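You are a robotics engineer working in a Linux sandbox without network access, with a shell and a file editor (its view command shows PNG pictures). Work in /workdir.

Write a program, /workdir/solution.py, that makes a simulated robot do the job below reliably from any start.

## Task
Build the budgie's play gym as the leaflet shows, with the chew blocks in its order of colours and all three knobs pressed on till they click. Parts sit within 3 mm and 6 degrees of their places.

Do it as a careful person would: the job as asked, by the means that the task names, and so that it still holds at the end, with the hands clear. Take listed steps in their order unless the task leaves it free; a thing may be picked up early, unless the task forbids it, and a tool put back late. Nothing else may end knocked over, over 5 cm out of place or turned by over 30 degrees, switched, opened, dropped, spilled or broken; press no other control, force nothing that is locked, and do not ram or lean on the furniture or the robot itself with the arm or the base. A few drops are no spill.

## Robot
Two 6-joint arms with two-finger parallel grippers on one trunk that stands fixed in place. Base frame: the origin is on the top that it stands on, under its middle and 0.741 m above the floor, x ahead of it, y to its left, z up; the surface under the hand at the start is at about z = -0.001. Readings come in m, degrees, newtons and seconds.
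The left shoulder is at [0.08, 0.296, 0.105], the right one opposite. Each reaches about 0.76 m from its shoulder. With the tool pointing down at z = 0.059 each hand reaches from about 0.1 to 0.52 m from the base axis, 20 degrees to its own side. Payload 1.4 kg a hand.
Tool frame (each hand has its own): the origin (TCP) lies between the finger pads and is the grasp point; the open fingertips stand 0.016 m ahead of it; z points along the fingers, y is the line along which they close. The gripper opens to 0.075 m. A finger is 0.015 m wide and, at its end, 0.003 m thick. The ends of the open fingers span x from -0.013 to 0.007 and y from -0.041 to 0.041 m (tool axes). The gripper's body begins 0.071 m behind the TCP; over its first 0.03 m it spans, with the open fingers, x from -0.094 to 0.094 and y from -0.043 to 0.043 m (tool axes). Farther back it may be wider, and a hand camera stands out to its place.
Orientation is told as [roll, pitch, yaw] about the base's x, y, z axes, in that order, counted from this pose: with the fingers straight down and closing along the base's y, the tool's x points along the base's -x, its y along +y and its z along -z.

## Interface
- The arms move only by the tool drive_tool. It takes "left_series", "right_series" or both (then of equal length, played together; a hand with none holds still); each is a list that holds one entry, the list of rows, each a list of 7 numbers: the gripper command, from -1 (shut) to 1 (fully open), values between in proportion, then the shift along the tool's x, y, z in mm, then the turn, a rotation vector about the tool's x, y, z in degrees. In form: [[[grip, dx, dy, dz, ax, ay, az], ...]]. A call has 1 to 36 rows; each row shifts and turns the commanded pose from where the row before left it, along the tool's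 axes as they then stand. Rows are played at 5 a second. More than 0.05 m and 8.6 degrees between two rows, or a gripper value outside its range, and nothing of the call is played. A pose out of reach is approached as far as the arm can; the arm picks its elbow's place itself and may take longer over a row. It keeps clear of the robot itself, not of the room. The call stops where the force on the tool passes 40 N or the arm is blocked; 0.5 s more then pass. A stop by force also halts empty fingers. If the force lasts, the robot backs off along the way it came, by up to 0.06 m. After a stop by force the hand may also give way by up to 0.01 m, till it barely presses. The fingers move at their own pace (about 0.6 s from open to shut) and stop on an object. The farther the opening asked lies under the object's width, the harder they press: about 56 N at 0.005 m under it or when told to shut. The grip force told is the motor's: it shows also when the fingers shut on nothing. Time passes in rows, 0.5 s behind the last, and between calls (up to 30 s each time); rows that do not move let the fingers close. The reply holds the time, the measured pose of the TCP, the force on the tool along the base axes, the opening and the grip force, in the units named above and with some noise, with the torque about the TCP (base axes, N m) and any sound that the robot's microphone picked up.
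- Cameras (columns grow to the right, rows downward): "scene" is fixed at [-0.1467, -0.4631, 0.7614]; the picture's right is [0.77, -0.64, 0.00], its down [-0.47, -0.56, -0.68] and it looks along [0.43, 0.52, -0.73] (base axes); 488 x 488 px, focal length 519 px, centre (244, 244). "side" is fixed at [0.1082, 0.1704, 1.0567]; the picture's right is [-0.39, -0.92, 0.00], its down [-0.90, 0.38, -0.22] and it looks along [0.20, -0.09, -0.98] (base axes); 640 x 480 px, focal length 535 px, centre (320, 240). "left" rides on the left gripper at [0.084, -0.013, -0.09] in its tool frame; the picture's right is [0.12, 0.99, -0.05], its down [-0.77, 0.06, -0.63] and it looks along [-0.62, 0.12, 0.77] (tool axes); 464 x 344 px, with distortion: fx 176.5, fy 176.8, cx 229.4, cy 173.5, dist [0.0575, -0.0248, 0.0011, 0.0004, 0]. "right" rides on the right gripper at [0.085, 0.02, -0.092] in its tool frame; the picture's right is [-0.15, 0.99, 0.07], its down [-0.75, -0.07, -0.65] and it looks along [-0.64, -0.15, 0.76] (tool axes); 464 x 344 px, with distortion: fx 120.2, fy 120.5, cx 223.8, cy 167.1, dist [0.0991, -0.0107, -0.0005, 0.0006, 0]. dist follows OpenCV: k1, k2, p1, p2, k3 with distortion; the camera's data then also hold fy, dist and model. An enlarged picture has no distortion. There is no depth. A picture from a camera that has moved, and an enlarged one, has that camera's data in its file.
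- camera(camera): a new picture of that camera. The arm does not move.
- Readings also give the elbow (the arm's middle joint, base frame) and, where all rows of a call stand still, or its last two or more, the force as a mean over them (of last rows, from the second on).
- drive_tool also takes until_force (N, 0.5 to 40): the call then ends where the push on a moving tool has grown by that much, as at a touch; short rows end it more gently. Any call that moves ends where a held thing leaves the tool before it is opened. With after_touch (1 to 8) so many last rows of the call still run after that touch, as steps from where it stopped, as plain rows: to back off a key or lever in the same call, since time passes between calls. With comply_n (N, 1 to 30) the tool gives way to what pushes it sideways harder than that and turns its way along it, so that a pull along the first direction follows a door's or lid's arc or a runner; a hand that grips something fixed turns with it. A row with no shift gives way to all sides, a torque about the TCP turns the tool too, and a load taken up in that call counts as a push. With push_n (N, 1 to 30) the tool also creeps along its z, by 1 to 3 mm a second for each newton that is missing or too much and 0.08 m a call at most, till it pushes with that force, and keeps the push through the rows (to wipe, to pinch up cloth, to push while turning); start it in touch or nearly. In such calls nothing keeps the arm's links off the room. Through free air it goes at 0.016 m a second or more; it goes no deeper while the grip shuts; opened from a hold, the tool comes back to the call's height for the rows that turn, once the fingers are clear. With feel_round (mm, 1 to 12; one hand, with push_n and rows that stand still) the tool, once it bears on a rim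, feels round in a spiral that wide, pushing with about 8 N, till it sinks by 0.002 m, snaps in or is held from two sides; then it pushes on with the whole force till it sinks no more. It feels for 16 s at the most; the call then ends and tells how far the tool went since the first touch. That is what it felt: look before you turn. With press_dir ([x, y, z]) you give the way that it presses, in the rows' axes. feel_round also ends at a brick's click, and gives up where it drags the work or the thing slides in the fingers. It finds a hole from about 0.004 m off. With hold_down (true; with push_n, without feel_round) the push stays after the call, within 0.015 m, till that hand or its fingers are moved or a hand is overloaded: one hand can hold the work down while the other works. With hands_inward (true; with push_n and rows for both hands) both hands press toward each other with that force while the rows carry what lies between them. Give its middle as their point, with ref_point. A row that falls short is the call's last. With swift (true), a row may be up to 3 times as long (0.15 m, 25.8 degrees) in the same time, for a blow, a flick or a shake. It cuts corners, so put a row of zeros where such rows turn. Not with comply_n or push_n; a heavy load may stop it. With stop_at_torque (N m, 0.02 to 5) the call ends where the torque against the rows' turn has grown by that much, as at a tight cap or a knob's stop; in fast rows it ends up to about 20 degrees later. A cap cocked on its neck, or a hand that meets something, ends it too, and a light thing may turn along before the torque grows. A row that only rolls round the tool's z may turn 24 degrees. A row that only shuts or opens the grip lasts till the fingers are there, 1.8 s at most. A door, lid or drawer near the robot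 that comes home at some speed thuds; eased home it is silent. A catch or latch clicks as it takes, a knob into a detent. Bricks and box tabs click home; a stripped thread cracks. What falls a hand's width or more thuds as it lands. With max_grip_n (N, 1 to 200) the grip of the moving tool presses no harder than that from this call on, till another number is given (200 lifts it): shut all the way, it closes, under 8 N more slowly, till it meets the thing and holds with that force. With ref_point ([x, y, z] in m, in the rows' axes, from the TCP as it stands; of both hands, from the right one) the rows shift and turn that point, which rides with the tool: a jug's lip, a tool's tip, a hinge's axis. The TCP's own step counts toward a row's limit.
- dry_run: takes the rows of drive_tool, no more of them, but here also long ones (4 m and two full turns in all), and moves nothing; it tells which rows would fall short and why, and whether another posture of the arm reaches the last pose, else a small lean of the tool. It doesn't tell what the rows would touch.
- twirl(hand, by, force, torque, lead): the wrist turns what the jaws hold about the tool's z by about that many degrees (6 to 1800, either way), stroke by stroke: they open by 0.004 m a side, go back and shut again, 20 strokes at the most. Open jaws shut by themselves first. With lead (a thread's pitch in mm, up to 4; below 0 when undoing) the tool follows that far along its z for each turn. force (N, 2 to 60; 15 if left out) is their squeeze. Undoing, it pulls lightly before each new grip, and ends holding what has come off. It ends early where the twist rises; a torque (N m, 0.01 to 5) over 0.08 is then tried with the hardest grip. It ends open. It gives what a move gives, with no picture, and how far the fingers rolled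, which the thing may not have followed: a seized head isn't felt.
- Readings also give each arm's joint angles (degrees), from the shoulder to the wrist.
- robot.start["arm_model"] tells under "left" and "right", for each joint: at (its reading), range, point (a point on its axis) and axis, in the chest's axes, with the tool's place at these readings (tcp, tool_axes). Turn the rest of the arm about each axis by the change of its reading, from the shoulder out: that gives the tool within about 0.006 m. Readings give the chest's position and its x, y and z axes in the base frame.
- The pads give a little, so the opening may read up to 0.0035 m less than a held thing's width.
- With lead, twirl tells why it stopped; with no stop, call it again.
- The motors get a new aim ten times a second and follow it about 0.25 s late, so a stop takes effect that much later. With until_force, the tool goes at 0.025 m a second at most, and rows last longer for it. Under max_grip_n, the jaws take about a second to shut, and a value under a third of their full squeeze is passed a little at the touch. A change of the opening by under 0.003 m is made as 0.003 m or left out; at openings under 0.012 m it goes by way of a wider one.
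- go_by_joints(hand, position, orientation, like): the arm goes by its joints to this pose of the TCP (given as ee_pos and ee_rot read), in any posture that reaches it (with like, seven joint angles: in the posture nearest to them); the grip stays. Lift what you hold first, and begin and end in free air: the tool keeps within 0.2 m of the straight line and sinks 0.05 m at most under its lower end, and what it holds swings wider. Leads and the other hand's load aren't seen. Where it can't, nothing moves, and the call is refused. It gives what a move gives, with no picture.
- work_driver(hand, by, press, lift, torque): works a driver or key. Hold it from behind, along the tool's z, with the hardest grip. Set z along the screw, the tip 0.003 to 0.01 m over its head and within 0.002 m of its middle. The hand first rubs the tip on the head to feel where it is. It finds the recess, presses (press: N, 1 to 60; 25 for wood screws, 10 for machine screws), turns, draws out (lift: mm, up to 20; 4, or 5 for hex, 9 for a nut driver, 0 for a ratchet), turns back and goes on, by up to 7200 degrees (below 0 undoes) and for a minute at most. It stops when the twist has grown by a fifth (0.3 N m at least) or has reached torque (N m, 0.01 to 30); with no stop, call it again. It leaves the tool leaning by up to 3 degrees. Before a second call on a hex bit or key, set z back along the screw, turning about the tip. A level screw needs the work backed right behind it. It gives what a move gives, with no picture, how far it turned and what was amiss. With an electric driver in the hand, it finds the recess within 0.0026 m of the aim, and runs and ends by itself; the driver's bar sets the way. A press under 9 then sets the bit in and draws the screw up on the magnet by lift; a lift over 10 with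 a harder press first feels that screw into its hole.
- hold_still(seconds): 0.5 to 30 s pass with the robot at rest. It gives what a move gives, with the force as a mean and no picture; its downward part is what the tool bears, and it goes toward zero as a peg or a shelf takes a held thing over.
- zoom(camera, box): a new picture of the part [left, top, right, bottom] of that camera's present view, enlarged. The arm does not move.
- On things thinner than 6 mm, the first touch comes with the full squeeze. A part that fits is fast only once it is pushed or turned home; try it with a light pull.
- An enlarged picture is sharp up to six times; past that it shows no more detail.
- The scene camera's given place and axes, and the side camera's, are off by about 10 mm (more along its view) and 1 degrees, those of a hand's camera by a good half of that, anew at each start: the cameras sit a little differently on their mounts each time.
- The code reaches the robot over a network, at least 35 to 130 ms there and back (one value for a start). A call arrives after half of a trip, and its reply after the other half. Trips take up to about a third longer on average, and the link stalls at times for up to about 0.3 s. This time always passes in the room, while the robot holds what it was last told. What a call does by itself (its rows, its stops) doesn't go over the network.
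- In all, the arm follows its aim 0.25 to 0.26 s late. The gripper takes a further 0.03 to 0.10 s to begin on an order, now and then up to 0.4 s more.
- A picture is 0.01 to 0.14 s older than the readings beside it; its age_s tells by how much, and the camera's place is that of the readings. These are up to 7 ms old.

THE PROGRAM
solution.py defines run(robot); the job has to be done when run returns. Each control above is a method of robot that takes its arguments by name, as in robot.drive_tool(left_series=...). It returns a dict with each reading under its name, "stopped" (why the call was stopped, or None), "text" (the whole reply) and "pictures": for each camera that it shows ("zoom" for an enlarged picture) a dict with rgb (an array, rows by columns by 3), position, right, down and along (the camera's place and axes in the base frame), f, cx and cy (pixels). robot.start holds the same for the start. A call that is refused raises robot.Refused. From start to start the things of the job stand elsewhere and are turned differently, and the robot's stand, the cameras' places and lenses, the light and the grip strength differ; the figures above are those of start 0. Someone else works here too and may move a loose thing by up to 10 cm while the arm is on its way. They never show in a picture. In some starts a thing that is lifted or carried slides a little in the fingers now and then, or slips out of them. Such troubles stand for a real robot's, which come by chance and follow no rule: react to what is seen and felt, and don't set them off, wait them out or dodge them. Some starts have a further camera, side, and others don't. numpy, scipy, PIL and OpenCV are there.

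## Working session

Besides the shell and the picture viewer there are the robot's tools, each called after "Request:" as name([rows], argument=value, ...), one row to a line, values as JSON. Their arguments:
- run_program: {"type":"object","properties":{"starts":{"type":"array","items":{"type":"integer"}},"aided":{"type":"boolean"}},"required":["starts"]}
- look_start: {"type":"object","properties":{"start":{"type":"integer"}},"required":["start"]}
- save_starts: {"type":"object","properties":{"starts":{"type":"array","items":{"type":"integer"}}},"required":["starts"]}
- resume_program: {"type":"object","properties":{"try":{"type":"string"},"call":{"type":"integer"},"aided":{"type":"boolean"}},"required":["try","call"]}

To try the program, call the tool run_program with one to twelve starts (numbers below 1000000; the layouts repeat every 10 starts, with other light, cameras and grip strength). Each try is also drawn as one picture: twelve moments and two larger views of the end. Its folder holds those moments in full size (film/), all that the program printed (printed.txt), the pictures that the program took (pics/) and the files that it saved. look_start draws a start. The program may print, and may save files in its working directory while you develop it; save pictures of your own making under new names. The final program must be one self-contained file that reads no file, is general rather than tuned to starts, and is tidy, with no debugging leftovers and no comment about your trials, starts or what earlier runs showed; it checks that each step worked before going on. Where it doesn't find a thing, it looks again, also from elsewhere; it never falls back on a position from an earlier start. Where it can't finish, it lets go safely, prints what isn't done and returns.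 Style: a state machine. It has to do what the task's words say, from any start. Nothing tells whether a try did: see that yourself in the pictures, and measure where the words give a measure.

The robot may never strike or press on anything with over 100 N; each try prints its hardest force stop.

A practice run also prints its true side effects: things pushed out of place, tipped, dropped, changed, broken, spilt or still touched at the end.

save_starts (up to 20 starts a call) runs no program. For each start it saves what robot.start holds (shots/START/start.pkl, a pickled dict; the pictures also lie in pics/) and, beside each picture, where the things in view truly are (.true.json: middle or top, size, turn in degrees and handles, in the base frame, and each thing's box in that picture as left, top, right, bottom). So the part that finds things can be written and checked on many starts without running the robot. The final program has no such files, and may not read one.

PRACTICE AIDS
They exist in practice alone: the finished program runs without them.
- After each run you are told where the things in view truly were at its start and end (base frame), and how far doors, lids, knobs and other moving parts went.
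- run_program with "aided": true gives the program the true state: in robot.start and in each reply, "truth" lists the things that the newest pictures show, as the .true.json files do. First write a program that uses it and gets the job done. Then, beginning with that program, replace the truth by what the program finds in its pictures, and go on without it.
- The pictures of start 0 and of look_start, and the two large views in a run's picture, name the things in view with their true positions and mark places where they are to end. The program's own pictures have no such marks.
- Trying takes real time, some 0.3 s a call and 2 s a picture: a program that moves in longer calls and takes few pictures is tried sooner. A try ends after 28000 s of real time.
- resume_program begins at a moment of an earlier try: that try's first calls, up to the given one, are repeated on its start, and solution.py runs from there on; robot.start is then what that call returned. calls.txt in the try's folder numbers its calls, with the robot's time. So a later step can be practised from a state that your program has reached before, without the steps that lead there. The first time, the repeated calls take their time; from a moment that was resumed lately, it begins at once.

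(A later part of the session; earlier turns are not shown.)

```bash
cd /workdir && cat src/i_plan.py src/j_gauge.py
```

```text
# ---------------------------------------------------------------- the leaflet's steps

KNOB_PUSH = 28


@dataclass
class Berth:
    """Where a part is taken from or put. Each way lists the part's poses from there out into free air."""
    ways: np.ndarray
    costs: np.ndarray = 0.0
    push: float = 0.0


def lifts(poses, *rises):
    return np.stack([shifted(poses, rise * Z) for rise in rises], 1)


@dataclass(eq=False)
class Place:
    """A place in the finished gym, in nominal millimetres on the board. A part first meets its hosts when it is
    `depth` over it; each host comes with the point on it that the place lies over."""
    name: str
    at: tuple
    depth: float
    hosts: list = field(default_factory=list)
    colour: str = None
    under: object = None
    part: Thing = None

    @property
    def supports(self):
        return [host for host, _ in self.hosts] + [self.under] * bool(self.under)

    def takes(self, part):
        return part.name == self.name and self.colour in (None, part.colour)


def leaflet_places(colours):
    """All places, in the order of the leaflet's steps."""
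    sides = [Place("ladder side", (*slot, 18), 12) for slot in SLOTS]
    rungs = [Place("rung", (SLOTS[0][0] + x, np.mean(SLOTS, 0)[1], 11.5 + top), 11, [(side, (x, 0, top)) for side in sides]) for x, top in NOTCHES]
    chew_post, cup = Place("chew post", (*CHEW_HOLE, POST_FOOT), BOARD_TOP - POST_FOOT), Place("cup", (*CUP_HOLE, 18), 12)
    blocks = [Place("block", (*CHEW_HOLE, 53 + 18 * i), 82.5 - 18 * i, [(chew_post, (0, 0, 116))], colour) for i, colour in enumerate(colours)]
    purple_knob = Place("purple knob", (*CHEW_HOLE, 116), 10.5, blocks[0].hosts)
    for under, place in zip(blocks, [*blocks[1:], purple_knob]):
        place.under = under
    posts = [Place("swing post", (*hole, POST_FOOT), BOARD_TOP - POST_FOOT) for hole in POST_HOLES]
    beam = Place("beam", (*np.mean(POST_HOLES, 0), 186), 22, [(post, (0, 0, 190)) for post in posts])
    red_knobs = [Place("red knob", (*post.at[:2], 192), 10, [(post, (0, 0, 190))], under=beam) for post in posts]
    swing = Place("swing", (*beam.at[:2], 186 - HOOK_SEAT), 0, under=beam)
    return [*sides, *rungs, chew_post, cup, *blocks, purple_knob, *posts, beam, *red_knobs, swing]


def goal_of(world, place):
    """The pose that a part has in its place, following the hosts as they stand."""
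    T = world.on(world.board, *place.at) @ (spin(X, np.pi / 2) if place.name == "rung" else UPRIGHT)
    if place.hosts:
        points = np.array([world.on(host.part, *point)[:3, 3] for host, point in place.hosts])
        feet = np.array([world.on(world.board, *host.at)[:3, 3] for host, _ in place.hosts])
        T[:3, :3] = spin(Z, np.cross(unit(feet[-1] - feet[0]), unit(points[-1] - points[0]))[2])[:3, :3] @ T[:3, :3]
        T[:2, 3] = points[:, :2].mean(0)
    return T


def hooking_berth(goal, scale):
    """The ways to hang the swing: held out to one side, its hooks go round the beam, then it is let down."""
    to_hooks = pose(HOOK_SEAT * scale * MM * Z)
    round_the_beam = ((0, 2), (1, 13), (6, 21), (15, 23), (24, 15), (24, -4), (13, -24))
    angles = [(side * first, side * last) for side in (1, -1) for first in (30, 40, 50, 58, 66, 76) for last in (10, 20, 30, 40, 50) if last <= first]
    ways = [[goal @ to_hooks @ spin(X, -angle * DEG) @ pose(np.r_[0, shift] * scale * MM) @ inverse(to_hooks)
             for angle, shift in ((last, (0, 0)), ((first + last) / 2, (0, 1)), *((first, shift) for shift in round_the_beam))]
            for first, last in angles]
    return Berth(np.array(ways), np.array([(last / 18) ** 2 for _, last in angles]))


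# ---------------------------------------------------------------- planning grips

STANDOFF = 0.03
PICK_SLACK, RELEASE_SLACK = 0.014, 0.008


@dataclass
class Plan:
    cost: float
    arm: Arm = None
    part: Thing = None
    grip: Grip = None
    hold: np.ndarray = None
    stopover: np.ndarray = None


class Planner:
    def __init__(self, world):
        self.world = world

    def rise(self, part, T):
        """How far a part must be lifted from a pose to come free of what it stands in or is threaded on."""
        rises = np.arange(0.03, 0.12, 0.01)
        points = apply(T, part.shape.skin) + (rises[:, None, None] - 0.008) * Z
        return rises[np.argmax(clearance(points, self.world.obstacles([part])).min(1) > 2 * MM)]

    def berth_at(self, part, T):
        return Berth(lifts(T @ part.kind.symmetries, 0, self.rise(part, T)))

    def berth_in(self, place, part):
        goal, depth = goal_of(self.world, place), place.depth * self.world.scale * MM
        if place.name == "swing":
            return hooking_berth(goal, self.world.scale)
        ways = lifts(goal @ part.kind.symmetries, 0, depth, depth + 0.02)
        return Berth(ways, push=KNOB_PUSH * ("knob" in place.name))

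    def rate(self, arm, part, berth, holds, widths, slack):
        """What it costs to move the part along each of the berth's ways (columns) with each hold (rows)."""
        tools = (berth.ways.swapaxes(0, 1)[:, :, None] @ inverse(holds)).reshape(berth.ways.shape[1], -1, 4, 4)
        placed, widths = np.repeat(berth.ways[:, 0], len(holds), 0), np.tile(widths, len(berth.ways))
        q = joints_for(arm.hand, np.array([tools[0] @ pose(-STANDOFF * Z), *tools]))
        costs, live = np.full(len(widths), np.inf), np.flatnonzero((joint_room(q).min(0) > -3 * DEG) & (tools[0, :, 2, 2] < 0.1))
        if len(live):
            q, widths, obstacles = q[:, live], widths[live], self.world.obstacles([part])
            pressing = q[1] + leaning_on(arm.hand, q[1], tools[0, live, :3, 3], -berth.push * Z)
            room = arm.room(np.array([*q, pressing])).min(0) / DEG
            openings = widths + slack * (np.arange(len(q)) < 2)[:, None]
            gaps, heights = self.world.gaps(arm, q.reshape(-1, 6), openings.ravel(), obstacles)
            centres, radii, _ = arm.balls(q[1], widths + 2 * PICK_SLACK)
            gap = np.min([*gaps.reshape(len(q), -1), *heights.reshape(len(q), -1) + 5 * MM,
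                          (part.shape.distance(apply(inverse(placed[live]), centres)) - radii).min(1)], 0)
            sight = apply(tools[0, live], np.outer(np.linspace(0.25, 0.85, 5), arm.mount[:3, 3]))
            blind = np.interp(clearance(sight, obstacles).min(1), (0, 10 * MM), (4, 0))
            strain = 0.8 * q[1, :, 4] ** 2 + 0.15 * q[1, :, 5] ** 2 + np.exp((30 - q[1, :, 2] / DEG) / 20) + 3 * np.exp(-np.abs(room) / 6)
            costs[live] = np.where((room > 1) & (gap > 0.5 * MM), blind + strain + 6 * np.exp(-np.abs(gap) / (3 * MM)), np.inf)
        return costs.reshape(len(berth.ways), -1).T + berth.costs

    def table(self, part, berth, slack):
        """For each arm, the cost of each grip on each of the berth's ways."""
        holds, widths = inverse(np.array([grip.T for grip in part.kind.grips])), np.array([grip.width for grip in part.kind.grips])
        return np.array([self.rate(arm, part, berth, holds, widths, slack) for arm in self.world.arms.values()])

    def plan(self, part, berth, shun):
        """The cheapest way to get a part to its berth: at once, or by way of a free place on the table.
        Chance adds up to `shun` to each grip's cost, so that a grip that failed isn't tried over and over."""
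        start = self.berth_at(part, part.T)
        own = np.array([grip.cost for grip in part.kind.grips])
        picks = self.table(part, start, PICK_SLACK) + own[:, None]
        picks += CHANCE.uniform(0, shun, picks.shape[:2])[..., None] + CHANCE.uniform(0, shun, picks.shape)
        puts = self.table(part, berth, RELEASE_SLACK).min(2)

        def best(onward, stopover=None):
            total = picks + onward[..., None]
            a, g, k = np.unravel_index(total.argmin(), total.shape)
            grip = part.kind.grips[g]
            return Plan(total[a, g, k], self.world.arms[HANDS[a]], part, grip, inverse(start.ways[k, 0] @ grip.T) @ part.T, stopover)

        plans = [best(puts)]
        if plans[0].cost > 6 + (puts + own).min() and np.isfinite(picks).any():
            for T in self.free_places(part):
                there = self.table(part, self.berth_at(part, T), PICK_SLACK).min(2)
                plans.append(best(there + 3 + min((there + own + puts).min(), 40 - 10 * T[2, :3] @ berth.ways[0, 0, 2, :3]), T))
                if len(plans) > 12 and min(plan.cost for plan in plans) < 6 + len(plans) / 3:
                    break
        return min(plans, key=lambda plan: plan.cost)

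    def free_places(self, part, count=60):
        """Poses in which the part could lie on the table, well clear of everything."""
        spots = np.c_[CHANCE.uniform(0.12, 0.52, 3000), CHANCE.normal(0, 0.16, 3000), np.full(3000, self.world.rig.table)]
        poses = nudges(np.c_[spots, np.outer(CHANCE.uniform(-np.pi, np.pi, 3000), Z)])
        rests = [T for T in part.kind.rests if T[2, 2] > -0.5]
        poses = poses @ np.array(rests)[np.maximum(CHANCE.integers(-1, len(rests), 3000), 0)]
        points = apply(poses, part.shape.skin[::1 + len(part.shape.skin) // 30])
        return poses[clearance(points, self.world.obstacles([part])).min(1) > 0.025][:count]


# ---------------------------------------------------------------- measuring at close range

def level_frame(body, point):
    """Level axes at a point, told in a body's frame."""
    return inverse(body.T) @ pose(point)


def grip_link(arm):
    """How a held part may sit: it can slide and swivel between the pads, and a bar can also roll."""
    room = leeway((1.2, 0.3, 1.2), (0.35, 1.5, 0.35), inverse(arm.hold))
    roll = np.r_[0, 0, 0, X] * 3 * DEG * (arm.held.name in ("beam", "swing"))
    slid = twist(inverse(arm.T) @ arm.held.T @ inverse(arm.first_hold)) * [1, 0, 1, 0, 1, 0]
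    return Link(arm.held, np.linalg.cholesky(room @ room.T + np.outer(roll, roll)), mean=arm.T @ pose(slid[:3], slid[3:]) @ arm.first_hold)


SIGHTED = {"ladder side": 0.42}  # seen edge-on, it shows less of its outline than other parts


class Gauge:
    """Measures with a hand's camera. The tool's pose counts as exact, so things end where they lie as seen from it."""

    def __init__(self, eyes):
        self.eyes, self.world = eyes, eyes.world

    def loose(self, arm, part, off):
        """Measures a part that lies by itself, about `off` millimetres from where it is thought to be."""
        view, others = self.eyes.snap(arm.hand, part.box, (10 + 2 * off) * MM), self.world.standing()
        level = level_frame(part, part.middle)
        turn = 1 if abs(part.T[2, 2]) < 0.9 or len(part.kind.symmetries) < 24 else 0.01
        expected, best = part.T, (0, part.T)
        for off in (off, off, 1.5 * off):
            search([(view, part)], part, [expected], leeway((off, off, off / 3), (0, 0, off * turn), level), others)
            share = Fit([(view, part)], [Link(part, leeway(2, (0.4, 0.4, 2 * turn), level))], others).share(part)
            best = max(best, (share, part.T), key=lambda entry: entry[0])
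            if share > 0.7:
                break
        part.T = best[1]
        return best[0] > SIGHTED.get(part.name, 0.55)

    def hold(self, arm, views=()):
        """Measures how the part sits in the fingers, even if it has slid, in the given views or a new one."""
        part, others, best = arm.held, self.world.standing(), (0.5, None)
        pairs = [(view, part) for view in views or [self.eyes.snap(arm.hand, part.box, 0.02)]]
        for slide, swivel in ((0, 0), (2, 3), (5, 10), (10, 25)):
            if slide:
                search(pairs, part, [arm.T @ arm.hold], leeway((slide, 0, slide), (0, swivel, 0), inverse(arm.hold)), others)
            share = Fit(pairs, [grip_link(arm)], others).share(part)
            best = max(best, (share - slide ** 0.5 / 30, part.T), key=lambda entry: entry[0])
            if best[0] > 0.8:
                break
        if best[1] is not None:
            arm.hold = inverse(arm.T) @ best[1]
        part.T = arm.T @ arm.hold
        return best[1] is not None

    def second_views(self, points, others):
        """Close pictures of points over the board by those fixed cameras that can see them, each with its camera's link."""
        board, eyes = self.world.board, self.eyes
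        for camera in eyes.fixed:
            frame, T = eyes.frames[camera], eyes.fixed_pose(camera)
            arms = [body for arm in self.world.arms.values() for body in arm.bodies()]
            if camera in self.world.rig.sightings and hidden_by(arms + FIXTURES, T[:3, 3], points).mean() < 0.6:
                view = eyes.snap(camera, points, 0.04)
                frame.T = board.T @ inverse(self.world.rig.board) @ T
                yield view, Link(frame, leeway(2, 0.3, level_frame(frame, points.mean(0))), board)

    def group(self, arm, base, points, off=0, unsure=None):
        """Measures the board or the rack, all that it carries and the part in the hand, most closely near the points.
        The base may be `off` millimetres away, and the part `unsure` may sit farther from its seat than usual."""
        world, held = self.world, [arm.held] if arm.held else []
        views = [self.eyes.snap(arm.hand, base.box, 0.02), self.eyes.snap(arm.hand, points, 0.015)]
        riders, level, others = world.riders(base), level_frame(base, points.mean(0)), world.standing() + held
        if arm.held:
            arm.held.T = arm.T @ arm.hold
        if off:
            search([(views[0], body) for body in (base, *riders)], base, [base.T], leeway((off, off, 2), (0.4, 0.4, off / 3), level), others, 300)
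        links = [Link(base, leeway((3, 3, 2), (0.5, 0.5, 1), level), mean=levelled(base.T, world.rig.table))]
        links += [part.seat for part in riders] + [grip_link(arm) for _ in held]
        for view, link in self.second_views(points, others) if base is world.board else ():
            views.append(view)
            links.append(link)
        if unsure:
            search([(view, unsure) for view in views[:2]], unsure, [unsure.T], 1.5 * unsure.seat.leeway, others)
        fit = Fit(list(itertools.product(views, (base, *riders, *held))), links, others, (0.6, 0.3, 0.1, 0))
        if arm.held:
            arm.hold = inverse(arm.T) @ arm.held.T
        return fit

    def missing(self, base):
        """Looks the board or the rack over from several sides, and returns those of it and its riders that aren't there."""
        group = [base, *self.world.riders(base)]
        points, best = np.array([body.middle for body in group] + [*base.box]), {}
        for _ in range(4):
            fit = self.group(self.world.arms[self.eyes.face(points)], base, points, 8)
            best |= {body: max(fit.share(body), best.get(body, 0)) for body in group if len(fit.hits(body)) > 40}
            unseen = [body.box for body in group if best.get(body, 0) < 0.6]
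            if not unseen:
                break
            points = np.vstack(unseen)
        return [body for body, share in best.items() if share < (0.6 if body is base else 0.45)]

    def on_seat(self, part, arm=None):
        """Whether a part is seen at its seat on the board, by the given arm from where it is or else from elsewhere."""
        best = 0
        for look in range(3):
            far = look > 0 or arm is None
            viewer = self.world.arms[self.eyes.face(part.box)] if far else arm
            part.T = part.seat.parent.T @ part.seat.mean
            share = self.group(viewer, self.world.board, part.box, 5 * far, part if far else None).share(part)
            log('  sits %.2f'%share,part.deviation/spread(1,1),TRUE(part))
            best = max(best, share)
            if share > 0.6 and part.in_place:
                break
        return best > 0.58
```

```bash
cd /workdir && cat src/k_fitter.py
```

```text
# ---------------------------------------------------------------- handling parts

HOVER, ENTRY = 0.0045, 0.007
SHOULDER_JOINT, FINE_JOINTS = 1, [1, 3, 4, 5]
WIGGLE = turns(Z, 6)[:, :3, 0]


class Fitter:
    def __init__(self, gauge, planner):
        self.gauge, self.planner, self.world = gauge, planner, gauge.world

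    def vantage(self, arm, T):
        """Joint angles a little way back from a tool pose, with the hand as clear of things as it can be."""
        ups, backs = corners((0, 0.015, 0.03), (0.03, 0.045, 0.06), [0]).T[:2]
        q = joints_for(arm.hand, np.array([shifted(T, up * Z) @ pose(-back * Z) for up, back in zip(ups, backs)]))
        gaps = self.world.gaps(arm, q, arm.opening, self.world.obstacles())[0]
        return q[np.argmax(np.minimum(gaps, 0.022) - 0.1 * ups - 0.05 * backs - (arm.room(q) < DEG))]

    def sight(self, arm, part, off):
        """Measures a part that is about to be picked up."""
        expected = part.T
        if not (self.gauge.group(arm, part.base, part.box, off).share(part) > 0.42 if part.base else self.gauge.loose(arm, part, off)):
            part.T = expected
            raise Lost(part.base or part)
        moved = offset(part.T, expected, part.shape.middle)
        log('  moved',moved/spread(1,1))
        if norm(moved[:3]) > 14 * MM or norm(moved[3:]) > 10 * DEG:
            raise Setback(f"the {part.name} has moved")

    def close_in(self, arm, T):
        """Brings the open fingers to a pose. Where they stay to one side of it, they draw back and aim past it."""
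        aim = T
        for attempt in range(3):
            miss = (inverse(T) @ arm.T)[:3, 3]
            if attempt and norm(miss[:2]) > 3 * MM:
                aim = aim @ pose(-0.6 * miss * [1, 1, 0])
                arm.glide(aim @ pose(-0.01 * Z), aim)
            elif norm(miss) > 1.6 * MM:
                arm.glide(aim)
        if norm(offset(arm.T, T)[:3]) > 9 * MM:
            raise Setback("the fingers did not get round the part")

    def pick(self, plan):
        arm, part, to_tool = plan.arm, plan.part, inverse(plan.hold)
        arm.opening = plan.grip.width + PICK_SLACK
        self.world.go(arm, self.vantage(arm, part.T @ to_tool))
        self.sight(arm, part, 6)
        arm.glide(part.T @ to_tool @ pose(-STANDOFF * Z), part.T @ to_tool)
        self.sight(arm, part, 1.5)
        self.close_in(arm, part.T @ to_tool)
        log('  settled',twist(inverse(part.T@to_tool)@arm.T)/spread(1,1))
        arm.grip(0)
        log('  width %.1f of %.1f'%(arm.width*1e3,plan.grip.width*1e3))
        if abs(arm.width + MM - plan.grip.width) > 3 * MM:
            arm.grip(plan.grip.width + PICK_SLACK)
            raise Setback(f"the fingers missed the {part.name}")
        arm.held, arm.hold, arm.first_hold, part.base, part.seat = part, plan.hold, plan.hold, None, None
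        arm.glide(shifted(arm.T, self.planner.rise(part, part.T) * Z))
        self.check_hold(arm)

    def check_hold(self, arm, views=()):
        """Measures the held part, and tells whether it still sits about as it did."""
        before = arm.hold
        if not self.gauge.hold(arm, views):
            raise Setback(f"the {arm.held.name} is not seen in the fingers")
        log('  hold',twist(arm.hold@inverse(before))/spread(1,1))
        return norm(rotvec(arm.hold @ inverse(before))) < 4 * DEG

    def costs(self, arm, berth):
        return self.planner.rate(arm, arm.held, berth, arm.hold[None], np.array([arm.width]), RELEASE_SLACK)[0]

    def carry(self, arm, berth):
        """Takes the held part to the outer end of the berth's best way, and returns that way's number."""
        for _ in range(3):
            costs = self.costs(arm, berth)
            if not np.isfinite(costs).any():
                break
            self.world.go(arm, joints_for(arm.hand, berth.ways[costs.argmin(), -1] @ inverse(arm.hold)))
            if self.check_hold(arm):
                return costs.argmin()
        raise Setback(f"the {arm.held.name} sits badly in the fingers")

    def look(self, arm, place, number, off=0):
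        """Measures the held part against its place, and returns the way to it."""
        part = arm.held
        points = apply(shifted(goal_of(self.world, place), place.depth * self.world.scale * MM * Z), part.shape.box)
        if "post" in place.name:
            points[:, 2] = np.minimum(points[:, 2], points[:, 2].min() + 0.03)
        else:
            points = np.vstack([points, part.box])
        fit = self.gauge.group(arm, self.world.board, points, off)
        may_rock = place.name == "swing" and not off
        if fit.share(self.world.board) < 0.55 or not may_rock and any(fit.lacks(below.part) for below in place.supports):
            raise Lost(self.world.board)
        if fit.share(part) < 0.66 and not self.check_hold(arm, [view for view, body in fit.pairs if body is part]):
            raise Setback(f"the {part.name} has turned in the fingers")
        way = self.planner.berth_in(place, part).ways[number]
        log('  seen',offset(part.T,way[0])/spread(1,1),TRUE(part))
        return way

    def trim(self, arm, mouth):
        """The turns of the shoulder and the wrist that bring the held part to a pose, and by how much
        it would miss if the shoulder alone turned."""
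        part = arm.held
        foot = np.r_[part.middle[:2], part.box[:, 2].min()]
        levers = np.r_[1, 1, 1, 0.02, 0.02, 0.7 * norm((part.box - foot)[:, :2]).max()]
        wanted = -offset(part.T, mouth, apply(inverse(part.T), foot)) * levers
        J, change = jacobian(arm.hand, arm.q, foot) * levers[:, None], np.zeros(6)
        change[FINE_JOINTS] = np.linalg.lstsq(J[:, FINE_JOINTS], wanted, rcond=None)[0]
        return change, norm((wanted - J[:, SHOULDER_JOINT] * wanted[2] / J[2, SHOULDER_JOINT])[[0, 1, 5]])

    def dip(self, arm, q, distance):
        """The joint angles with the shoulder alone turned till the held part is so much lower."""
        return q - np.eye(6)[SHOULDER_JOINT] * distance / jacobian(arm.hand, q, arm.held.middle)[2, SHOULDER_JOINT]

    def aim(self, arm, place, number, way, bias):
        """Lines the part up just over its place. The big joints move in jerks, so the wrist makes the last corrections."""
        for attempt in range(5):
            hover = self.dip(arm, joints_for(arm.hand, shifted(way[1], bias) @ inverse(arm.hold)), -HOVER)
            for _ in range(2):
                if np.any(np.abs(hover - arm.q)[:3] > 0.45 * DEG) or arm.held.T[2, 3] < way[1, 2, 3] + 1.5 * MM:
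                    arm.glide(tool_pose(arm.hand, hover))
            for _ in range(4 if attempt else 0):
                change, miss = self.trim(arm, shifted(way[1], bias))
                if miss > 0.5 * MM:
                    arm.flex(change[3:])
            way = self.look(arm, place, number)
            log('  miss %.2f'%(1e3*self.trim(arm, shifted(way[1], bias))[1]))
            if self.trim(arm, shifted(way[1], bias))[1] < (0.55 + 0.15 * attempt) * MM:
                break
        return way

    def enter(self, arm, way):
        """Lowers the part into the mouth of its place, rocking it lightly if it stays on the rim."""
        part = arm.held
        commands = arm.commands_for(np.linspace(arm.q, self.dip(arm, arm.q, part.T[2, 3] - way[1, 2, 3] + ENTRY), 5)[1:])[0]
        arm.play(commands)
        log('  entered',offset(part.T,way[1])/spread(1,1))
        if part.T[2, 3] > way[1, 2, 3] - 3 * MM:
            arm.lean(commands[-1], part.middle, [*(2 * WIGGLE), *(3 * WIGGLE - 2 * Z), -Z], 1)
            log('  rocked',offset(part.T,way[1])/spread(1,1))
        return part.T[2, 3] < way[1, 2, 3] - 3 * MM

    def push_home(self, arm, place, number, way):
        """Slides the part down to its seat, and tells whether it got there."""
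        part = arm.held
        seat = shifted(way[0], offset(part.T, way[0])[:3] * [0.5, 0.5, 0])
        path = arm.paced(arm.line(seat @ inverse(arm.hold)), 0.04)
        commands = arm.commands_for(path)[0]
        for rows in np.array_split(np.arange(len(path)), 1 + int((part.T[2, 3] - seat[2, 3]) / 0.02)):
            arm.play(commands[rows])
            log('  down',offset(part.T,way[0])/spread(1,1))
            if arm.T[2, 3] > tool_pose(arm.hand, path[rows[-1]])[2, 3] + 0.015:
                return False
        for push, rock in ((3, 0), (7, 1.5), (14, 2)):
            arm.lean(commands[-1], part.middle, [*(rock * WIGGLE[:6 * bool(rock)] - push * Z), -push * Z])
            log('  pushed',offset(part.T,way[0])/spread(1,1))
            arm.relax()
            if -self.look(arm, place, number)[0, 2, 3] + part.T[2, 3] < 2 * MM:
                return True
        return False

    def press_on(self, arm, place, number, way):
        """Presses a knob that sits on its pin harder and harder, and tells whether it clicked."""
        part, clicked = arm.held, arm.clicked
        arm.relax()
        way = self.look(arm, place, number)
        if norm(offset(part.T, way[1])[:2]) > 2 * MM or part.T[2, 3] > way[1, 2, 3] - 2 * MM:
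            return False
        rest = arm.command
        for push in range(4, 40, 4):
            before = part.middle
            if not clicked:
                arm.lean(rest, part.middle, [-push * Z], 3)
                clicked = arm.clicked
                log('  pushed',push,offset(part.T,way[0])/spread(1,1),arm.reply[arm.hand+'_contact_force'],TRUE(part))
            if norm(part.middle - before) > 9 * MM:
                break
        arm.relax()
        self.look(arm, place, number)
        return clicked

    def insert(self, arm, place):
        part = arm.held
        number = self.carry(arm, self.planner.berth_in(place, part))
        way = self.look(arm, place, number, 4)
        for bias in (0 * Z, 0 * Z, *(1.5 * MM * turns(Z, 4)[[0, 2, 1, 3], :3, 0])):
            way = self.aim(arm, place, number, way, bias)
            if self.enter(arm, way) and (self.press_on if "knob" in place.name else self.push_home)(arm, place, number, way):
                return self.leave(arm, place, number)
            arm.relax()
            arm.glide(shifted(arm.T, (way[1, 2, 3] + HOVER - part.T[2, 3]) * Z))
        raise Setback(f"the {part.name} would not go in")

    def steer(self, arm, place, number, stages, tolerance=1.5 * MM, bias=0.0):
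        """Takes the swing through stages of its way and sets its hooks true with the wrist, `bias` toward their tips.
        Returns how far the hooks are off, along the swing's own axes."""
        swing, hooks = arm.held, HOOK_SEAT * self.world.scale * MM * Z

        def miss():
            return twist(inverse(way[stages[-1]] @ pose(hooks - bias * Y)) @ swing.T @ pose(hooks))

        way, weights = self.planner.berth_in(place, swing).ways[number], np.array([1, 1, 0.3, 0.01, 0.04, 0.04])
        arm.glide(*way[stages] @ pose(-bias * Y) @ inverse(arm.hold), speed=0.05)
        for _ in range(3):
            for _ in range(3):
                if norm(miss() * weights) > tolerance:
                    J = np.kron(np.eye(2), swing.T[:3, :3].T) @ jacobian(arm.hand, arm.q, apply(swing.T, hooks))
                    arm.flex(np.linalg.lstsq(J[:, 3:] * weights[:, None], -miss() * weights, rcond=0.15)[0])
            way = self.look(arm, place, number)
            log('  stage',stages,miss()/spread(1,1))
            if norm(miss() * weights) < 1.5 * tolerance:
                break
        return miss()[:3]

    def hang(self, arm, place):
        """Brings the swing's hooks round the beam and lets it down. If that fails, they go back the way they came."""
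        number = self.carry(arm, self.planner.berth_in(place, arm.held))
        self.look(arm, place, number, 4)
        try:
            self.steer(arm, place, number, [8], 3 * MM)
            self.steer(arm, place, number, [7, 6, 5, 4], 2 * MM)
            for bias in (0, 2 * MM, -2 * MM):
                self.steer(arm, place, number, [3], bias=bias)
                if self.steer(arm, place, number, [2], 3 * MM, bias)[2] < 5 * MM and self.steer(arm, place, number, [1, 0], MM)[2] < 5 * MM:
                    return self.leave(arm, place, number)
                self.steer(arm, place, number, [2, 3, 4], 3 * MM)
            raise Setback("the swing's hooks would not go round the beam")
        finally:
            if arm.held:
                way = self.planner.berth_in(place, arm.held).ways[number]
                arm.glide(*way[norm(way[:, :3, 3] - arm.held.T[:3, 3]).argmin():] @ inverse(arm.hold), speed=0.05)

    def let_go(self, arm):
        arm.held = None
        arm.grip(arm.width + RELEASE_SLACK + MM)
        arm.glide(arm.T @ pose(-STANDOFF * Z), tool_pose(arm.hand, self.vantage(arm, arm.T)))

    def back_off(self, arm):
        """Gets a hand out from among things: straight up with what it holds, else backward with open fingers."""
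        arm.relax()
        if arm.held:
            arm.glide(shifted(arm.T, self.planner.rise(arm.held, arm.held.T) * Z))
        elif min(self.world.gaps(arm, arm.q[None], arm.width, self.world.obstacles())) < 0.015:
            self.world.travel(arm, self.vantage(arm, arm.T))

    def leave(self, arm, place, number):
        """Lets go of a part in its place and checks that it stays there."""
        part = arm.held
        self.let_go(arm)
        if not self.confirm(part, place, number, None if part.name == "swing" else arm):
            raise Setback(f"the {part.name} did not stay in its place")

    def confirm(self, part, place, number=0, arm=None):
        """Looks whether a part sits in a place, and if so counts it as fitted. Else it is loose or lost."""
        host = place.hosts[0][0].part if len(place.hosts) == 1 else self.world.board
        part.T = goal_of(self.world, place) @ part.kind.symmetries[number % len(part.kind.symmetries)]
        part.base, part.seat = self.world.board, Link(part, PLAY.get(part.name, SNUG), host)
        seen = False
        try:
            seen = self.gauge.on_seat(part, arm)
        finally:
            if seen and (part.in_place or part.name == "swing"):
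                place.part = part
            else:
                part.T, part.base, part.seat = part.T if seen else None, None, None
        return place.part is part

    def set_down(self, arm, spot=None):
        """Lays the held part on the table, at the spot if that suits the way it is held."""
        part, offers = arm.held, []
        for T in [spot] * (spot is not None) + [*self.planner.free_places(part)]:
            offers.append((self.costs(arm, berth := self.planner.berth_at(part, T)).min(), berth))
            if offers[-1][0] < 6:
                break
        if not offers:
            raise Setback("there is no free place on the table")
        berth = min(offers, key=lambda offer: offer[0])[1]
        T = berth.ways[self.carry(arm, berth), 0]
        commands = arm.commands_for(arm.paced(arm.line(T @ inverse(arm.hold)), 0.04))[0]
        arm.play(commands)
        arm.lean(commands[-1], part.middle, [-1.5 * Z])
        arm.relax()
        part.T = T
        self.let_go(arm)

    def lower(self, arm):
        """Lets the held part down onto whatever lies under it."""
        drops = np.arange(0, 0.5, MM)
        points = apply(arm.held.T, arm.held.shape.skin) - drops[:, None, None] * Z
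        gaps = np.minimum(clearance(points, self.world.obstacles()), points[..., 2] - self.world.rig.table).min(1)
        arm.glide(shifted(arm.T, -drops[np.argmax(gaps < MM)] * Z))
        self.let_go(arm)
```

```bash
cd /workdir && cat src/z_job.py; cat hooks.py lib.py
```

```text
# ---------------------------------------------------------------- the state machine

PATIENCE = 8  # setbacks in a row before the job is given up


class State(Enum):
    WAKE = auto()
    CALIBRATE = auto()
    READ = auto()
    SURVEY = auto()
    CHOOSE = auto()
    PICK = auto()
    SET_DOWN = auto()
    FIT = auto()
    INSPECT = auto()
    RECOVER = auto()
    GIVE_UP = auto()
    DONE = auto()


class Job:
    """Each state is a method that does its step, checks it and returns the next state."""

    def __init__(self, robot):
        self.robot, self.rig = robot, Rig()
        self.arms = {hand: Arm(robot, hand, self.rig) for hand in HANDS}
        self.world = World(self.rig, self.arms)
        self.eyes, self.planner = Eyes(robot, self.world), Planner(self.world)
        self.gauge = Gauge(self.eyes)
        self.fitter = Fitter(self.gauge, self.planner)
        self.places, self.plan, self.last_seen = [], None, None
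        self.setbacks, self.interrupted = [], None

    @property
    def place(self):
        """The next place to fill."""
        return next((place for place in self.places if not place.part), None)

    def run(self, state=State.WAKE):
        while state is not State.DONE:
            log('STATE',state.name,CHECKPOINT(self,state))
            try:
                state = getattr(self, state.name.lower())()
            except (Setback, self.robot.Refused) as setback:
                print(f"{state.name}: {setback}")
                log('SETBACK',setback)
                self.setbacks.append(setback)
                if isinstance(setback, Lost) and setback.thing in self.world.parts:
                    self.forget(setback.thing)
                self.interrupted = self.interrupted if state is State.RECOVER else state
                state = State.RECOVER if len(self.setbacks) <= PATIENCE else State.GIVE_UP

    def spares(self):
        """The parts at hand that suit the next place."""
        return [part for part in self.world.standing() if self.place.takes(part) and part.base is not self.world.board]

    def require(self, things, near=None):
        if not self.eyes.find(things, near):
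            raise Setback("not found: " + ", ".join(thing.name for thing in things if thing.T is None))

    def forget(self, thing):
        """Notes that a thing has to be looked for, and so has all that was fitted onto it."""
        self.last_seen = self.last_seen if thing.T is None else thing.middle
        thing.base, thing.seat = None, None
        self.world.put(thing, None)
        for place in self.places:
            if place.part and (place.part is thing or not all(below.part for below in place.supports)):
                place.part.T, place.part.base, place.part.seat, place.part = None, None, None, None

    def take_stock(self, base):
        """Forgets the board or the rack if it has gone, or else those things on it that have."""
        gone = self.gauge.missing(base)
        for thing in [base] if base in gone else gone:
            log('GONE',thing.name)
            self.forget(thing)

    def park(self):
        for arm in self.arms.values():
            self.world.park(arm)

    def wake(self):
        """Draws the hands back and finds how their cameras sit."""
        for arm in self.arms.values():
            bearing = arm.q[0] / DEG * np.sign(ARM_BASE[arm.hand][1])
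            drawn_back = posture(arm.hand, bearing, 0.2, max(arm.T[2, 3], 0.17), 8)
            arm.follow(arm.paced(np.linspace(arm.q, drawn_back, 30), 0.15))
        for arm in self.arms.values():
            for bearing in (20, -20, 55):
                self.world.travel(arm, posture(arm.hand, bearing, 0.17, 0.13, -12))
                if self.eyes.calibrate_mount(arm):
                    break
            self.world.park(arm)
        return State.CALIBRATE

    def calibrate(self):
        """Finds the board, the rack and the leaflet, and learns the arms' errors from how they see the board."""
        world, eyes = self.world, self.eyes
        for count in (6, 6):
            self.require([world.board])
            for arm in self.arms.values():
                for camera in eyes.fixed:
                    eyes.sight_board(camera)
                eyes.calibrate_arm(arm, count)
                eyes.choose_rest(arm)
                world.park(arm)
            world.rescale()
            self.require([world.rack, world.leaflet], 0.5 * X)
        return State.READ

    def read(self):
        colours = self.eyes.read_order()
        print("The blocks go on in this order:", ", ".join(colours))
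        self.places = leaflet_places(colours)
        return State.SURVEY

    def survey(self):
        """Finds whatever is not found yet. A part that was lost may have dropped into its place."""
        self.park()
        self.require([self.world.board, self.world.rack], self.last_seen)
        if self.plan and self.plan.part.T is None and self.place and self.place.takes(self.plan.part):
            self.fitter.confirm(self.plan.part, self.place)
        self.eyes.find(self.world.parts, self.last_seen, thorough=self.plan is not None)
        if self.plan and self.plan.arm.held:
            return State.FIT if self.plan.stopover is None and self.place.takes(self.plan.part) else State.SET_DOWN
        if self.place and not self.spares():
            raise Setback(f"no {self.place.name} is to be found")
        return State.CHOOSE

    def choose(self):
        """Picks the part, the arm and the grip for the next place."""
        if self.place is None:
            return State.INSPECT
        if not self.spares():
            return State.SURVEY
        plans = [self.planner.plan(part, self.planner.berth_in(self.place, part), 0.7 * len(self.setbacks)) for part in self.spares()]
        self.plan = min(plans, key=lambda plan: plan.cost)
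        log('PLACE',self.place.name,self.plan.arm.hand,'%.1f'%self.plan.cost,'stopover' if self.plan.stopover is not None else '')
        if not np.isfinite(self.plan.cost):
            raise Lost(self.plan.part)
        return State.PICK

    def pick(self):
        self.fitter.pick(self.plan)
        return State.FIT if self.plan.stopover is None else State.SET_DOWN

    def set_down(self):
        self.fitter.set_down(self.plan.arm, self.plan.stopover)
        return State.CHOOSE

    def fit(self):
        self.last_seen = goal_of(self.world, self.place)[:3, 3]
        (self.fitter.hang if self.place.name == "swing" else self.fitter.insert)(self.plan.arm, self.place)
        self.setbacks.clear()
        return State.CHOOSE

    def inspect(self):
        """Looks the finished gym over and takes the hands away."""
        self.take_stock(self.world.board)
        if self.place:
            raise Setback(f"the {self.place.name} is no longer in its place")
        self.park()
        askew = [place.name for place in self.places if not place.part.in_place]
        log('FINAL',*['%s %.1f/%.0f'%(p.name[-4:],norm(p.part.deviation[:3])*1e3,norm(p.part.deviation[3:])/DEG) for p in self.places])
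        print(f"Built, but not seen to sit true: {', '.join(askew)}" if askew else "The play gym is built.")
        return State.DONE

    def recover(self):
        """Frees the hands and works out what has to be found again."""
        setback = self.setbacks[-1]
        for arm in self.arms.values():
            self.fitter.back_off(arm)
        if not self.places:
            return self.interrupted
        if not isinstance(setback, Lost):
            return State.SET_DOWN if self.plan and self.plan.arm.held and len(self.setbacks) % 2 == 0 else State.SURVEY
        if setback.thing.T is not None:
            self.take_stock(setback.thing)
        return State.SURVEY

    def give_up(self):
        """Lays down what the hands hold, takes them away and tells what is left."""
        fitter = self.fitter
        for arm in self.arms.values():
            with suppress(Setback, self.robot.Refused):
                fitter.back_off(arm)
            for get_rid_of_part in (fitter.set_down, fitter.set_down, fitter.lower, fitter.let_go):
                with suppress(Setback, self.robot.Refused):
                    if arm.held:
                        get_rid_of_part(arm)
            with suppress(Setback, self.robot.Refused):
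                self.world.park(arm)
        left = [place.name for place in self.places or leaflet_places(BLOCK_COLOURS) if not place.part]
        print("Not done:", ", ".join(left) or "the last check")
        return State.DONE


def run(robot):
    Job(robot).run()
import os
T0=time.time();LOG=[];NF=[0]
os.makedirs('fits',exist_ok=True)
def overlay(view,bodies,others=(),fit=None):
    im=view.rgb[:,:,::-1].copy()
    for b in bodies:
        if b.T is None: continue
        l=outline(view,b,others,count=160)
        for p in l.pixels: cv2.circle(im,tuple(np.rint(p*8).astype(int)),6,(255,255,0),-1,cv2.LINE_AA,3)
    return im
_fit=Fit.__init__
def fit_init(self,pairs,links,others=(),*a,**k):
    _fit(self,pairs,links,others,*a,**k)
    who=sys._getframe(1).f_code.co_name
    if who in('take_in_rack','take_in_leaflet'): return
    NF[0]+=1
    views=list(dict.fromkeys(v for v,b in pairs));bodies=list(dict.fromkeys(b for v,b in pairs))
    txt=' '.join('%s%.0f'%(b.name.split()[-1][:2],100*self.share(b)) for b in bodies)
    if who=='identify' and self.share(bodies[0])<0.45: return
    log('  fit',NF[0],who,txt)
    for i,v in enumerate(views):
        im=overlay(v,[b for vv,b in pairs if vv is v],others)
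        cv2.putText(im,'%d %s'%(NF[0],txt),(3,14),0,.45,(0,255,255),1)
        cv2.imwrite('fits/%04d_%d.jpg'%(NF[0],i),im,[cv2.IMWRITE_JPEG_QUALITY,88])
Fit.__init__=fit_init
LF=open('log.txt','w');CLK=[0,0]
FF=open('follow.txt','w')
def log(*a):
    if a[0] is None: return print(a[1],*['%.3f'%x for x in a[2:]],file=FF,flush=True)
    print('%4d %6.1f'%(CLK[1],CLK[0]),*a,file=LF,flush=True)
class Spy:
    def __init__(s,robot,side=True):
        s._r=robot;s.start=dict(robot.start);s.Refused=robot.Refused
        if not side: s.start['pictures']={k:v for k,v in s.start['pictures'].items() if k!='side'}
        s.truth=robot.start.get('truth')
    def __getattr__(s,n):
        def f(**k):
            r=getattr(s._r,n)(**k);CLK[1]+=1;CLK[0]=r.get('clock',CLK[0])
            if r.get('truth'): DEV['truth']=r['truth'];jumps(r['truth'])
            if 'heard' in r['text']: log('SOUND',r.get('heard'))
            if r.get('stopped'): log('STOPPED',r['stopped'])
            return r
        return f
exec(open('/workdir/ckpt.py').read())
def CHECKPOINT(job,st):
    if st is State.CHOOSE:
        pickle.dump((state(job),DEV.get('truth'),CLK),open('ck%d.pkl'%CLK[1],'wb'));return 'ck%d'%CLK[1]
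    return ''
NM={'play gym board':'board','top beam':'beam','yellow swing':'swing','ladder rung':'rung','treat cup':'cup'}
DEV={}
def TRUE(part):
    tr=DEV.get('truth');w=DEV['job'].world
    if not tr: return ''
    tb=[t for t in tr if t['name']=='play gym board']
    if not tb: return ''
    B=pose(tb[0]['centre'],Z*tb[0]['yaw']*DEG)@pose(-15*w.scale*MM*Z)
    mine=apply(inverse(w.board.T),part.middle)
    c=[(apply(inverse(B),t['centre'])-mine,t['tilt']) for t in tr if NM.get(t['name'],t['name'])==part.name or t['name']=='%s chew %s'%(part.colour,part.name)]
    if not c: return ''
    e,tilt=min(c,key=lambda e:norm(e[0]))
    return 'T%s %s'%((w.board.T[:3,:3]@e*1e3).round(0),tilt)

def dev(robot,src=None,side=None):
    n=int(os.getcwd().split('start')[-1])
    if src:
        st,_,clk=pickle.load(open('/workdir/runs/%s_start%d/%s.pkl'%(src[0],n,src[1] if isinstance(src[1],str) else 'ck%d'%src[1][n]),'rb'))
        CLK[1]=clk[1]
        spy=Spy(robot);spy.start['pictures']=st['lenses']
        DEV['job']=job=restore(Job(spy),st);job.run(State.CHOOSE)
    else:
        DEV['job']=job=Job(Spy(robot,side=n%3==0 if side is None else side));job.run()

KN={}
def jumps(tr):
    job=DEV.get('job')
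    if not job or not job.plan: return
    for t in tr:
        c=np.array(t['centre'])
        same=[p for p in job.world.things if NM.get(t['name'],t['name'])==p.name or t['name']=='%s chew %s'%(p.colour,p.name)]
        if not same or any(a.held in same for a in job.arms.values()): continue
        d=min([norm(p.middle-c) for p in same if p.T is not None]+[1])
        k=KN.setdefault(t['name'],[])
        if d>0.014 and min([norm(c-x) for x in k]+[1])>0.01:
            log('MOVED',t['name'],c*1e3,t['tilt'],'by %.0f'%(d*1e3));k.append(c)
import glob as _g
for _f in sorted(_g.glob('/workdir/src/*.py')): exec(compile(open(_f).read(),_f,'exec'))
import pickle,time,sys,json
np.set_printoptions(precision=2,suppress=True,linewidth=170)
```

```bash
cd /workdir && cat seg.sh m.sh lg.sh judge.py off.py raw.py ckpt.py; grep -n "STATE CHOOSE\|PLACE\|SETBACK" runs/031_start159/log.txt | tail -40
```

```text
#!/bin/bash
# seg.sh run_start pattern before after [nth]
n=$(grep -n "$2" runs/$1/log.txt | sed -n "${5:-1}p" | cut -d: -f1); a=$((n-$3)); [ $a -lt 1 ] && a=1; ./lg.sh $1 $a $((n+$4))
#!/bin/bash
# m.sh run cols scale ids...
r=$1;c=$2;s=$3;shift 3;f=""
for i in "$@"; do f="$f $(ls runs/$r/fits/$(printf %04d $i)_*.jpg)"; done
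python3 -c "
import sys;from mont import mont
mont(sys.argv[1:],'v/a.png',$c,$s,False)" $f
#!/bin/bash
# lg.sh run [from to] : compact log
sed -n "${2:-1},${3:-\$}p" runs/$1*/log.txt | cut -c13- | sed 's/  */ /g;s/\[ /[/g;s/ \]/]/g;s/^ //;s/ group / /;s/ [a-z][a-z]0\b//g' | awk '/^fit|^STATE|^settled|^width/{printf "%s; ",$0;next}{print}'
import sys,glob,pickle,numpy as np,re
for d in sorted(glob.glob('runs/%s_*'%sys.argv[1])):
    L=open(d+'/log.txt').read().split('\n')
    print(d[5:],L[-2][:12],'|',[l[12:].strip() for l in L if 'FINAL' in l])
    for l in L:
        if re.search('SETBACK|GONE|HALT|SOUND (?!snap)',l): print('    ',re.sub(' +',' ',l[:4]+l[11:200]))
import os
os.environ["OMP_NUM_THREADS"]=os.environ["OPENBLAS_NUM_THREADS"]="1"
exec(open('/workdir/lib.py').read())
from mont import mont
import glob,os,pickle,json,sys,time
class Fake:
    def __init__(s,st):
        s.start=dict(pickle.load(open('/workdir/shots/0/start.pkl','rb')));s.start['pictures']=st['lenses']
exec(open('/workdir/ckpt.py').read())
def log(*a): print(*a)
def TRUE(p): return ''
def load(d,f='out'):
    st=pickle.load(open(f'/workdir/runs/{d}/{f}.pkl','rb'))[0]
    return restore(Job(Fake(st)),st)
def pic(f):
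    p=json.load(open(f.replace('.png','.json')));p['rgb']=cv2.imread(f)[:,:,::-1].copy();return p
def overlay(view,bodies,others=()):
    im=view.rgb[:,:,::-1].copy()
    for b in bodies:
        if b.T is None: continue
        for p in outline(view,b,others,count=160).pixels: cv2.circle(im,tuple(np.rint(p*8).astype(int)),6,(255,255,0),-1,cv2.LINE_AA,3)
    return im
import glob,cv2,numpy as np
def raw(d,n,i=0):
    "raw picture file behind a fit overlay"
    o=cv2.imread(f'runs/{d}/fits/{n:04d}_{i}.jpg');import os
    t=os.path.getmtime(f'runs/{d}/fits/{n:04d}_{i}.jpg');best=(1e9,None)
    s=cv2.resize(o,(32,24),interpolation=cv2.INTER_AREA).astype(float)
    if d not in C: C[d]=[(f,cv2.resize(cv2.imread(f),(32,24),interpolation=cv2.INTER_AREA)) for f in glob.glob(f'runs/{d}/pics/*.png')]
    return min(C[d],key=lambda e:np.median(np.abs(e[1]-s))+.1*np.abs(e[1]-s).mean())[0]
C={}

def state(job):
    w=job.world;ix=w.things.index
    return dict(known=job.rig.known,sightings=job.rig.sightings,scale=w.scale,lenses=job.eyes.lenses,
        things=[(t.name,t.colour,t.T,None if t.base is None else ix(t.base),*([(t.seat.leeway,ix(t.seat.parent),t.seat.mean)] if t.seat else [])) for t in w.things],
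        arms={h:{k:v for k,v in a.__dict__.items() if k not in('robot','rig','held','reply')} for h,a in job.arms.items()},
        job=dict(order=[p.colour for p in job.places if p.colour],placed=[ix(p.part) if p.part else None for p in job.places]))
def restore(job,st):
    job.rig.known=st['known'];job.rig.sightings=st['sightings'];job.world.rescale();w=job.world
    for t,(n,c,T,b,*more) in zip(w.things,st['things']):
        t.T=T;t.base=None if b is None else w.things[b]
    for t,(n,c,T,b,*more) in zip(w.things,st['things']):
        if t.base: t.seat=Link(t,more[0][0],w.things[more[0][1]],more[0][2]) if more else Link(t,leeway((1.5,1.5,.5),1),t.base)
    for h,a in job.arms.items(): a.__dict__.update(st['arms'][h])
    job.eyes.lenses=st['lenses'];job.eyes.fixed=[c for c in FIXED_CAMERAS if c in st['lenses']];job.eyes.frames={c:Frame(None) for c in st['lenses']}
    job.eyes.rack_known=True
    job.places=leaflet_places(st['job']['order']);job.order=st['job']['order']
    for p,i in zip(job.places,st['job'].get('placed',())): p.part=None if i is None else w.things[i]
    return job
502: 729  797.3 STATE CHOOSE ck729
503: 729  797.3 PLACE swing post left 1.9 
541: 800  861.1 STATE CHOOSE ck800
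542: 800  861.1 PLACE beam right 1.9 
573: 839  899.9 STATE CHOOSE ck839
574: 839  899.9 PLACE red knob right 2.7 
588: 852  914.7 SETBACK the board is not where it was
593: 868  942.5 SETBACK a pose was out of reach
599: 880  965.7 STATE CHOOSE ck880
600: 880  965.7 PLACE red knob right 3.3 
639: 928 1006.6 STATE CHOOSE ck928
640: 928 1006.6 PLACE red knob right 3.7 
673: 969 1048.8 STATE CHOOSE ck969
674: 969 1048.8 PLACE swing right 10.2 stopover
693: 984 1081.4 STATE CHOOSE ck984
694: 984 1081.4 PLACE swing left 4.8 
737:1044 1160.5 STATE CHOOSE ck1044
744:1064 1187.2 SETBACK the ladder side is no longer in its place
752:1097 1276.6 STATE CHOOSE ck1097
753:1097 1276.6 PLACE ladder side right 1.0 
763:1104 1290.6 SETBACK the fingers did not get round the part
766:1137 1360.7 STATE CHOOSE ck1137
767:1137 1360.7 PLACE ladder side right 1.5 
777:1145 1377.8 SETBACK the fingers did not get round the part
780:1176 1419.7 STATE CHOOSE ck1176
781:1176 1419.7 PLACE ladder side right 1.6 
791:1184 1436.9 SETBACK the fingers did not get round the part
794:1217 1501.0 STATE CHOOSE ck1217
795:1217 1501.0 PLACE ladder side right 2.0 
805:1225 1517.6 SETBACK the fingers did not get round the part
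808:1258 1587.3 STATE CHOOSE ck1258
809:1258 1587.3 PLACE ladder side right 3.1 
817:1266 1604.4 SETBACK the fingers did not get round the part
820:1301 1682.2 STATE CHOOSE ck1301
821:1301 1682.2 PLACE ladder side right 2.0 
829:1309 1698.2 SETBACK the fingers did not get round the part
832:1342 1758.6 STATE CHOOSE ck1342
833:1342 1758.6 PLACE ladder side right 4.4 
843:1347 1768.9 SETBACK the ladder side is not where it was
849:1383 1825.4 SETBACK no rung is to be found
```

```bash
cd /workdir && ./lg.sh 031_start159 690 765; grep -n "MOVED" runs/031_start159/log.txt | head; ls runs/031_start159/
```

```text
fit 313 hold sw72; fit 314 hold sw61; hold [0.17 0.12 -0.05 0.4 -0.03 -0.12]
STATE CHOOSE ck984; PLACE swing left 4.8 
STATE PICK ; fit 315 loose sw83; moved [-0.86 0.66 1.51 0.11 0.1 -0.02]
fit 316 loose sw68; fit 317 loose sw66; fit 318 loose sw65; moved [-0.32 -0.4 -0.41 0.13 0.11 0.13]
settled [1.18 -0.22 -0.86 -0.52 0.02 -0.]; width 13.0 of 14.3; fit 319 hold sw76; fit 320 hold sw77; fit 321 hold sw78; fit 322 hold sw79; hold [-1.29 -0.14 0.39 -0.78 0.32 0.04]
STATE FIT ; fit 323 hold sw78; fit 324 hold sw78; fit 325 hold sw71; fit 326 hold sw77; hold [-0.16 0.29 -0.2 1.76 0.14 0.04]
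fit 327 bo93 si79 si76 ru85 ru66 ru82 po79 po90 kn92 kn92 bl39 bl78 bl87 bl87 be89 kn87 sw78; seen [-0.15 47. 6.22 26.47 1.71 0.41] T[0. -0. -0.] 47
fit 328 bo88 si22 si27 ru51 ru64 ru49 po79 po90 kn93 kn90 bl73 bl85 bl89 bl90 be89 kn86 sw81; seen [-5.35 51.2 5.55 31.11 3.97 0.16] T[0. 0. -0.] 52
stage [8] [-0.94 -3.76 0.02 -1.35 -0.52 -0.37]
fit 329 bo90 si26 si74 ru80 ru65 ru79 po78 po91 kn92 kn93 bl37 bl88 be88 kn86 sw77; seen [-3.63 10.55 36.12 28.57 3.4 -0.97] T[-0. -0. -1.] 49
stage [7, 6, 5, 4] [3.01 1.68 5.4 1.23 0.34 -0.89]
fit 330 bo89 si34 si76 ru82 ru69 ru78 po75 po85 kn91 kn91 bl88 be87 kn87 sw75; seen [-1.54 12.34 36.42 29.17 3.4 0.38] T[0. -0. -1.] 50
stage [7, 6, 5, 4] [-0.36 1.3 4.25 0.63 -0.33 0.22]
fit 331 bo90 si27 si78 ru85 ru70 ru78 po76 po89 kn91 kn94 bl85 be86 kn83 sw72; seen [-3.79 27.76 32.5 30.59 3.41 0.22] T[-0. 0. -1.] 51
stage [3] [0.49 1.61 -2.09 -0.78 -0.16 0.21]
fit 332 bo89 si22 si79 ru84 ru78 ru80 po81 po90 kn91 kn92 bl50 bl85 be87 kn79 sw78; seen [-3.72 36. 27.92 30.14 3.55 0.27] T[1. -0. -1.] 51
stage [2] [-0.76 0.22 0.01 -0.35 -0.33 0.12]
fit 333 bo87 si18 si73 ru77 ru57 ru67 po88 po86 kn92 kn92 bl60 bl86 be80 kn87 sw75; seen [0.28 0.44 0.99 0.75 0.12 0.06] T[1. 1. -1.] 20
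stage [1, 0] [-0.41 0.45 0.78 -0.76 -0.05 0.05]
fit 334 bo93 si38 si72 ru80 ru72 ru71 po90 po79 kn95 kn91 bl78 bl70 bl85 bl87 be86 cu93 kn92 sw74; sits 0.74 [-0.04 0.82 0.96 -0.38 0.11 0.26] T[0. -0. -0.] 0
STATE CHOOSE ck1044; STATE INSPECT ; fit 335 bo89 si32 si69 ru71 ru61 ru59 po92 po86 kn93 kn85 bl80 bl82 bl84 bl83 be78 cu94 kn95 sw73; fit 336 bo90 si28 si75 ru77 ru77 ru74 po89 po88 kn94 kn80 bl78 bl85 bl87 bl84 be76 cu96 kn95 sw78; fit 337 bo88 si17 si71 ru81 ru65 ru71 po86 po96 kn85 kn81 bl72 bl85 bl86 bl91 be81 cu94 kn96 sw73; fit 338 bo92 si21 si70 ru81 ru72 ru74 po83 po97 kn84 kn80 bl75 bl87 bl81 bl89 be83 cu95 kn96 sw78; GONE ladder side
SETBACK the ladder side is no longer in its place
STATE RECOVER ; MOVED ladder side [295. -45. 56.] 0 by 68
MOVED ladder rung [262. -79. 92.] 90 by 1000
MOVED ladder rung [298. -75. 67.] 90 by 1000
MOVED ladder rung [335. -71. 43.] 90 by 1000
STATE SURVEY ; fit 346 identify ma69; STATE CHOOSE ck1097; PLACE ladder side right 1.0 
STATE PICK ; fit 348 loose si42; fit 349 loose si51; fit 350 loose si55; moved [5.4 -7.48 -7.48 -0.02 0.32 0.21]
fit 351 loose si54; fit 352 loose si57; fit 353 loose si56; moved [-0.26 1.97 -1.95 -0.25 0.13 0.88]
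SETBACK the fingers did not get round the part
STATE RECOVER ; STATE SURVEY ; 746:1065 1191.7 MOVED ladder side [295. -45.  56.] 0 by 68
747:1065 1191.7 MOVED ladder rung [262. -79.  92.] 90 by 1000
748:1065 1191.7 MOVED ladder rung [298. -75.  67.] 90 by 1000
749:1065 1191.7 MOVED ladder rung [335. -71.  43.] 90 by 1000
839:1346 1768.9 MOVED ladder rung [269. -85.  98.] 94 by 1000
846:1351 1777.4 MOVED ladder rung [ 241. -166.   32.] 90 by 1000
calls.txt
ck1044.pkl
ck1097.pkl
ck1137.pkl
ck1176.pkl
ck1217.pkl
ck1258.pkl
ck1301.pkl
ck1342.pkl
ck143.pkl
ck188.pkl
ck223.pkl
ck261.pkl
ck302.pkl
ck357.pkl
ck422.pkl
ck461.pkl
ck519.pkl
ck564.pkl
ck594.pkl
ck638.pkl
ck688.pkl
ck729.pkl
ck800.pkl
ck839.pkl
ck880.pkl
ck928.pkl
ck969.pkl
ck984.pkl
film
film.png
fits
follow.txt
log.txt
pics
printed.txt
solution.py
```

```bash
cd /workdir && ./m.sh 031_start159 4 0.8 327 328 335 338 && echo ok
```

```text
ok
```

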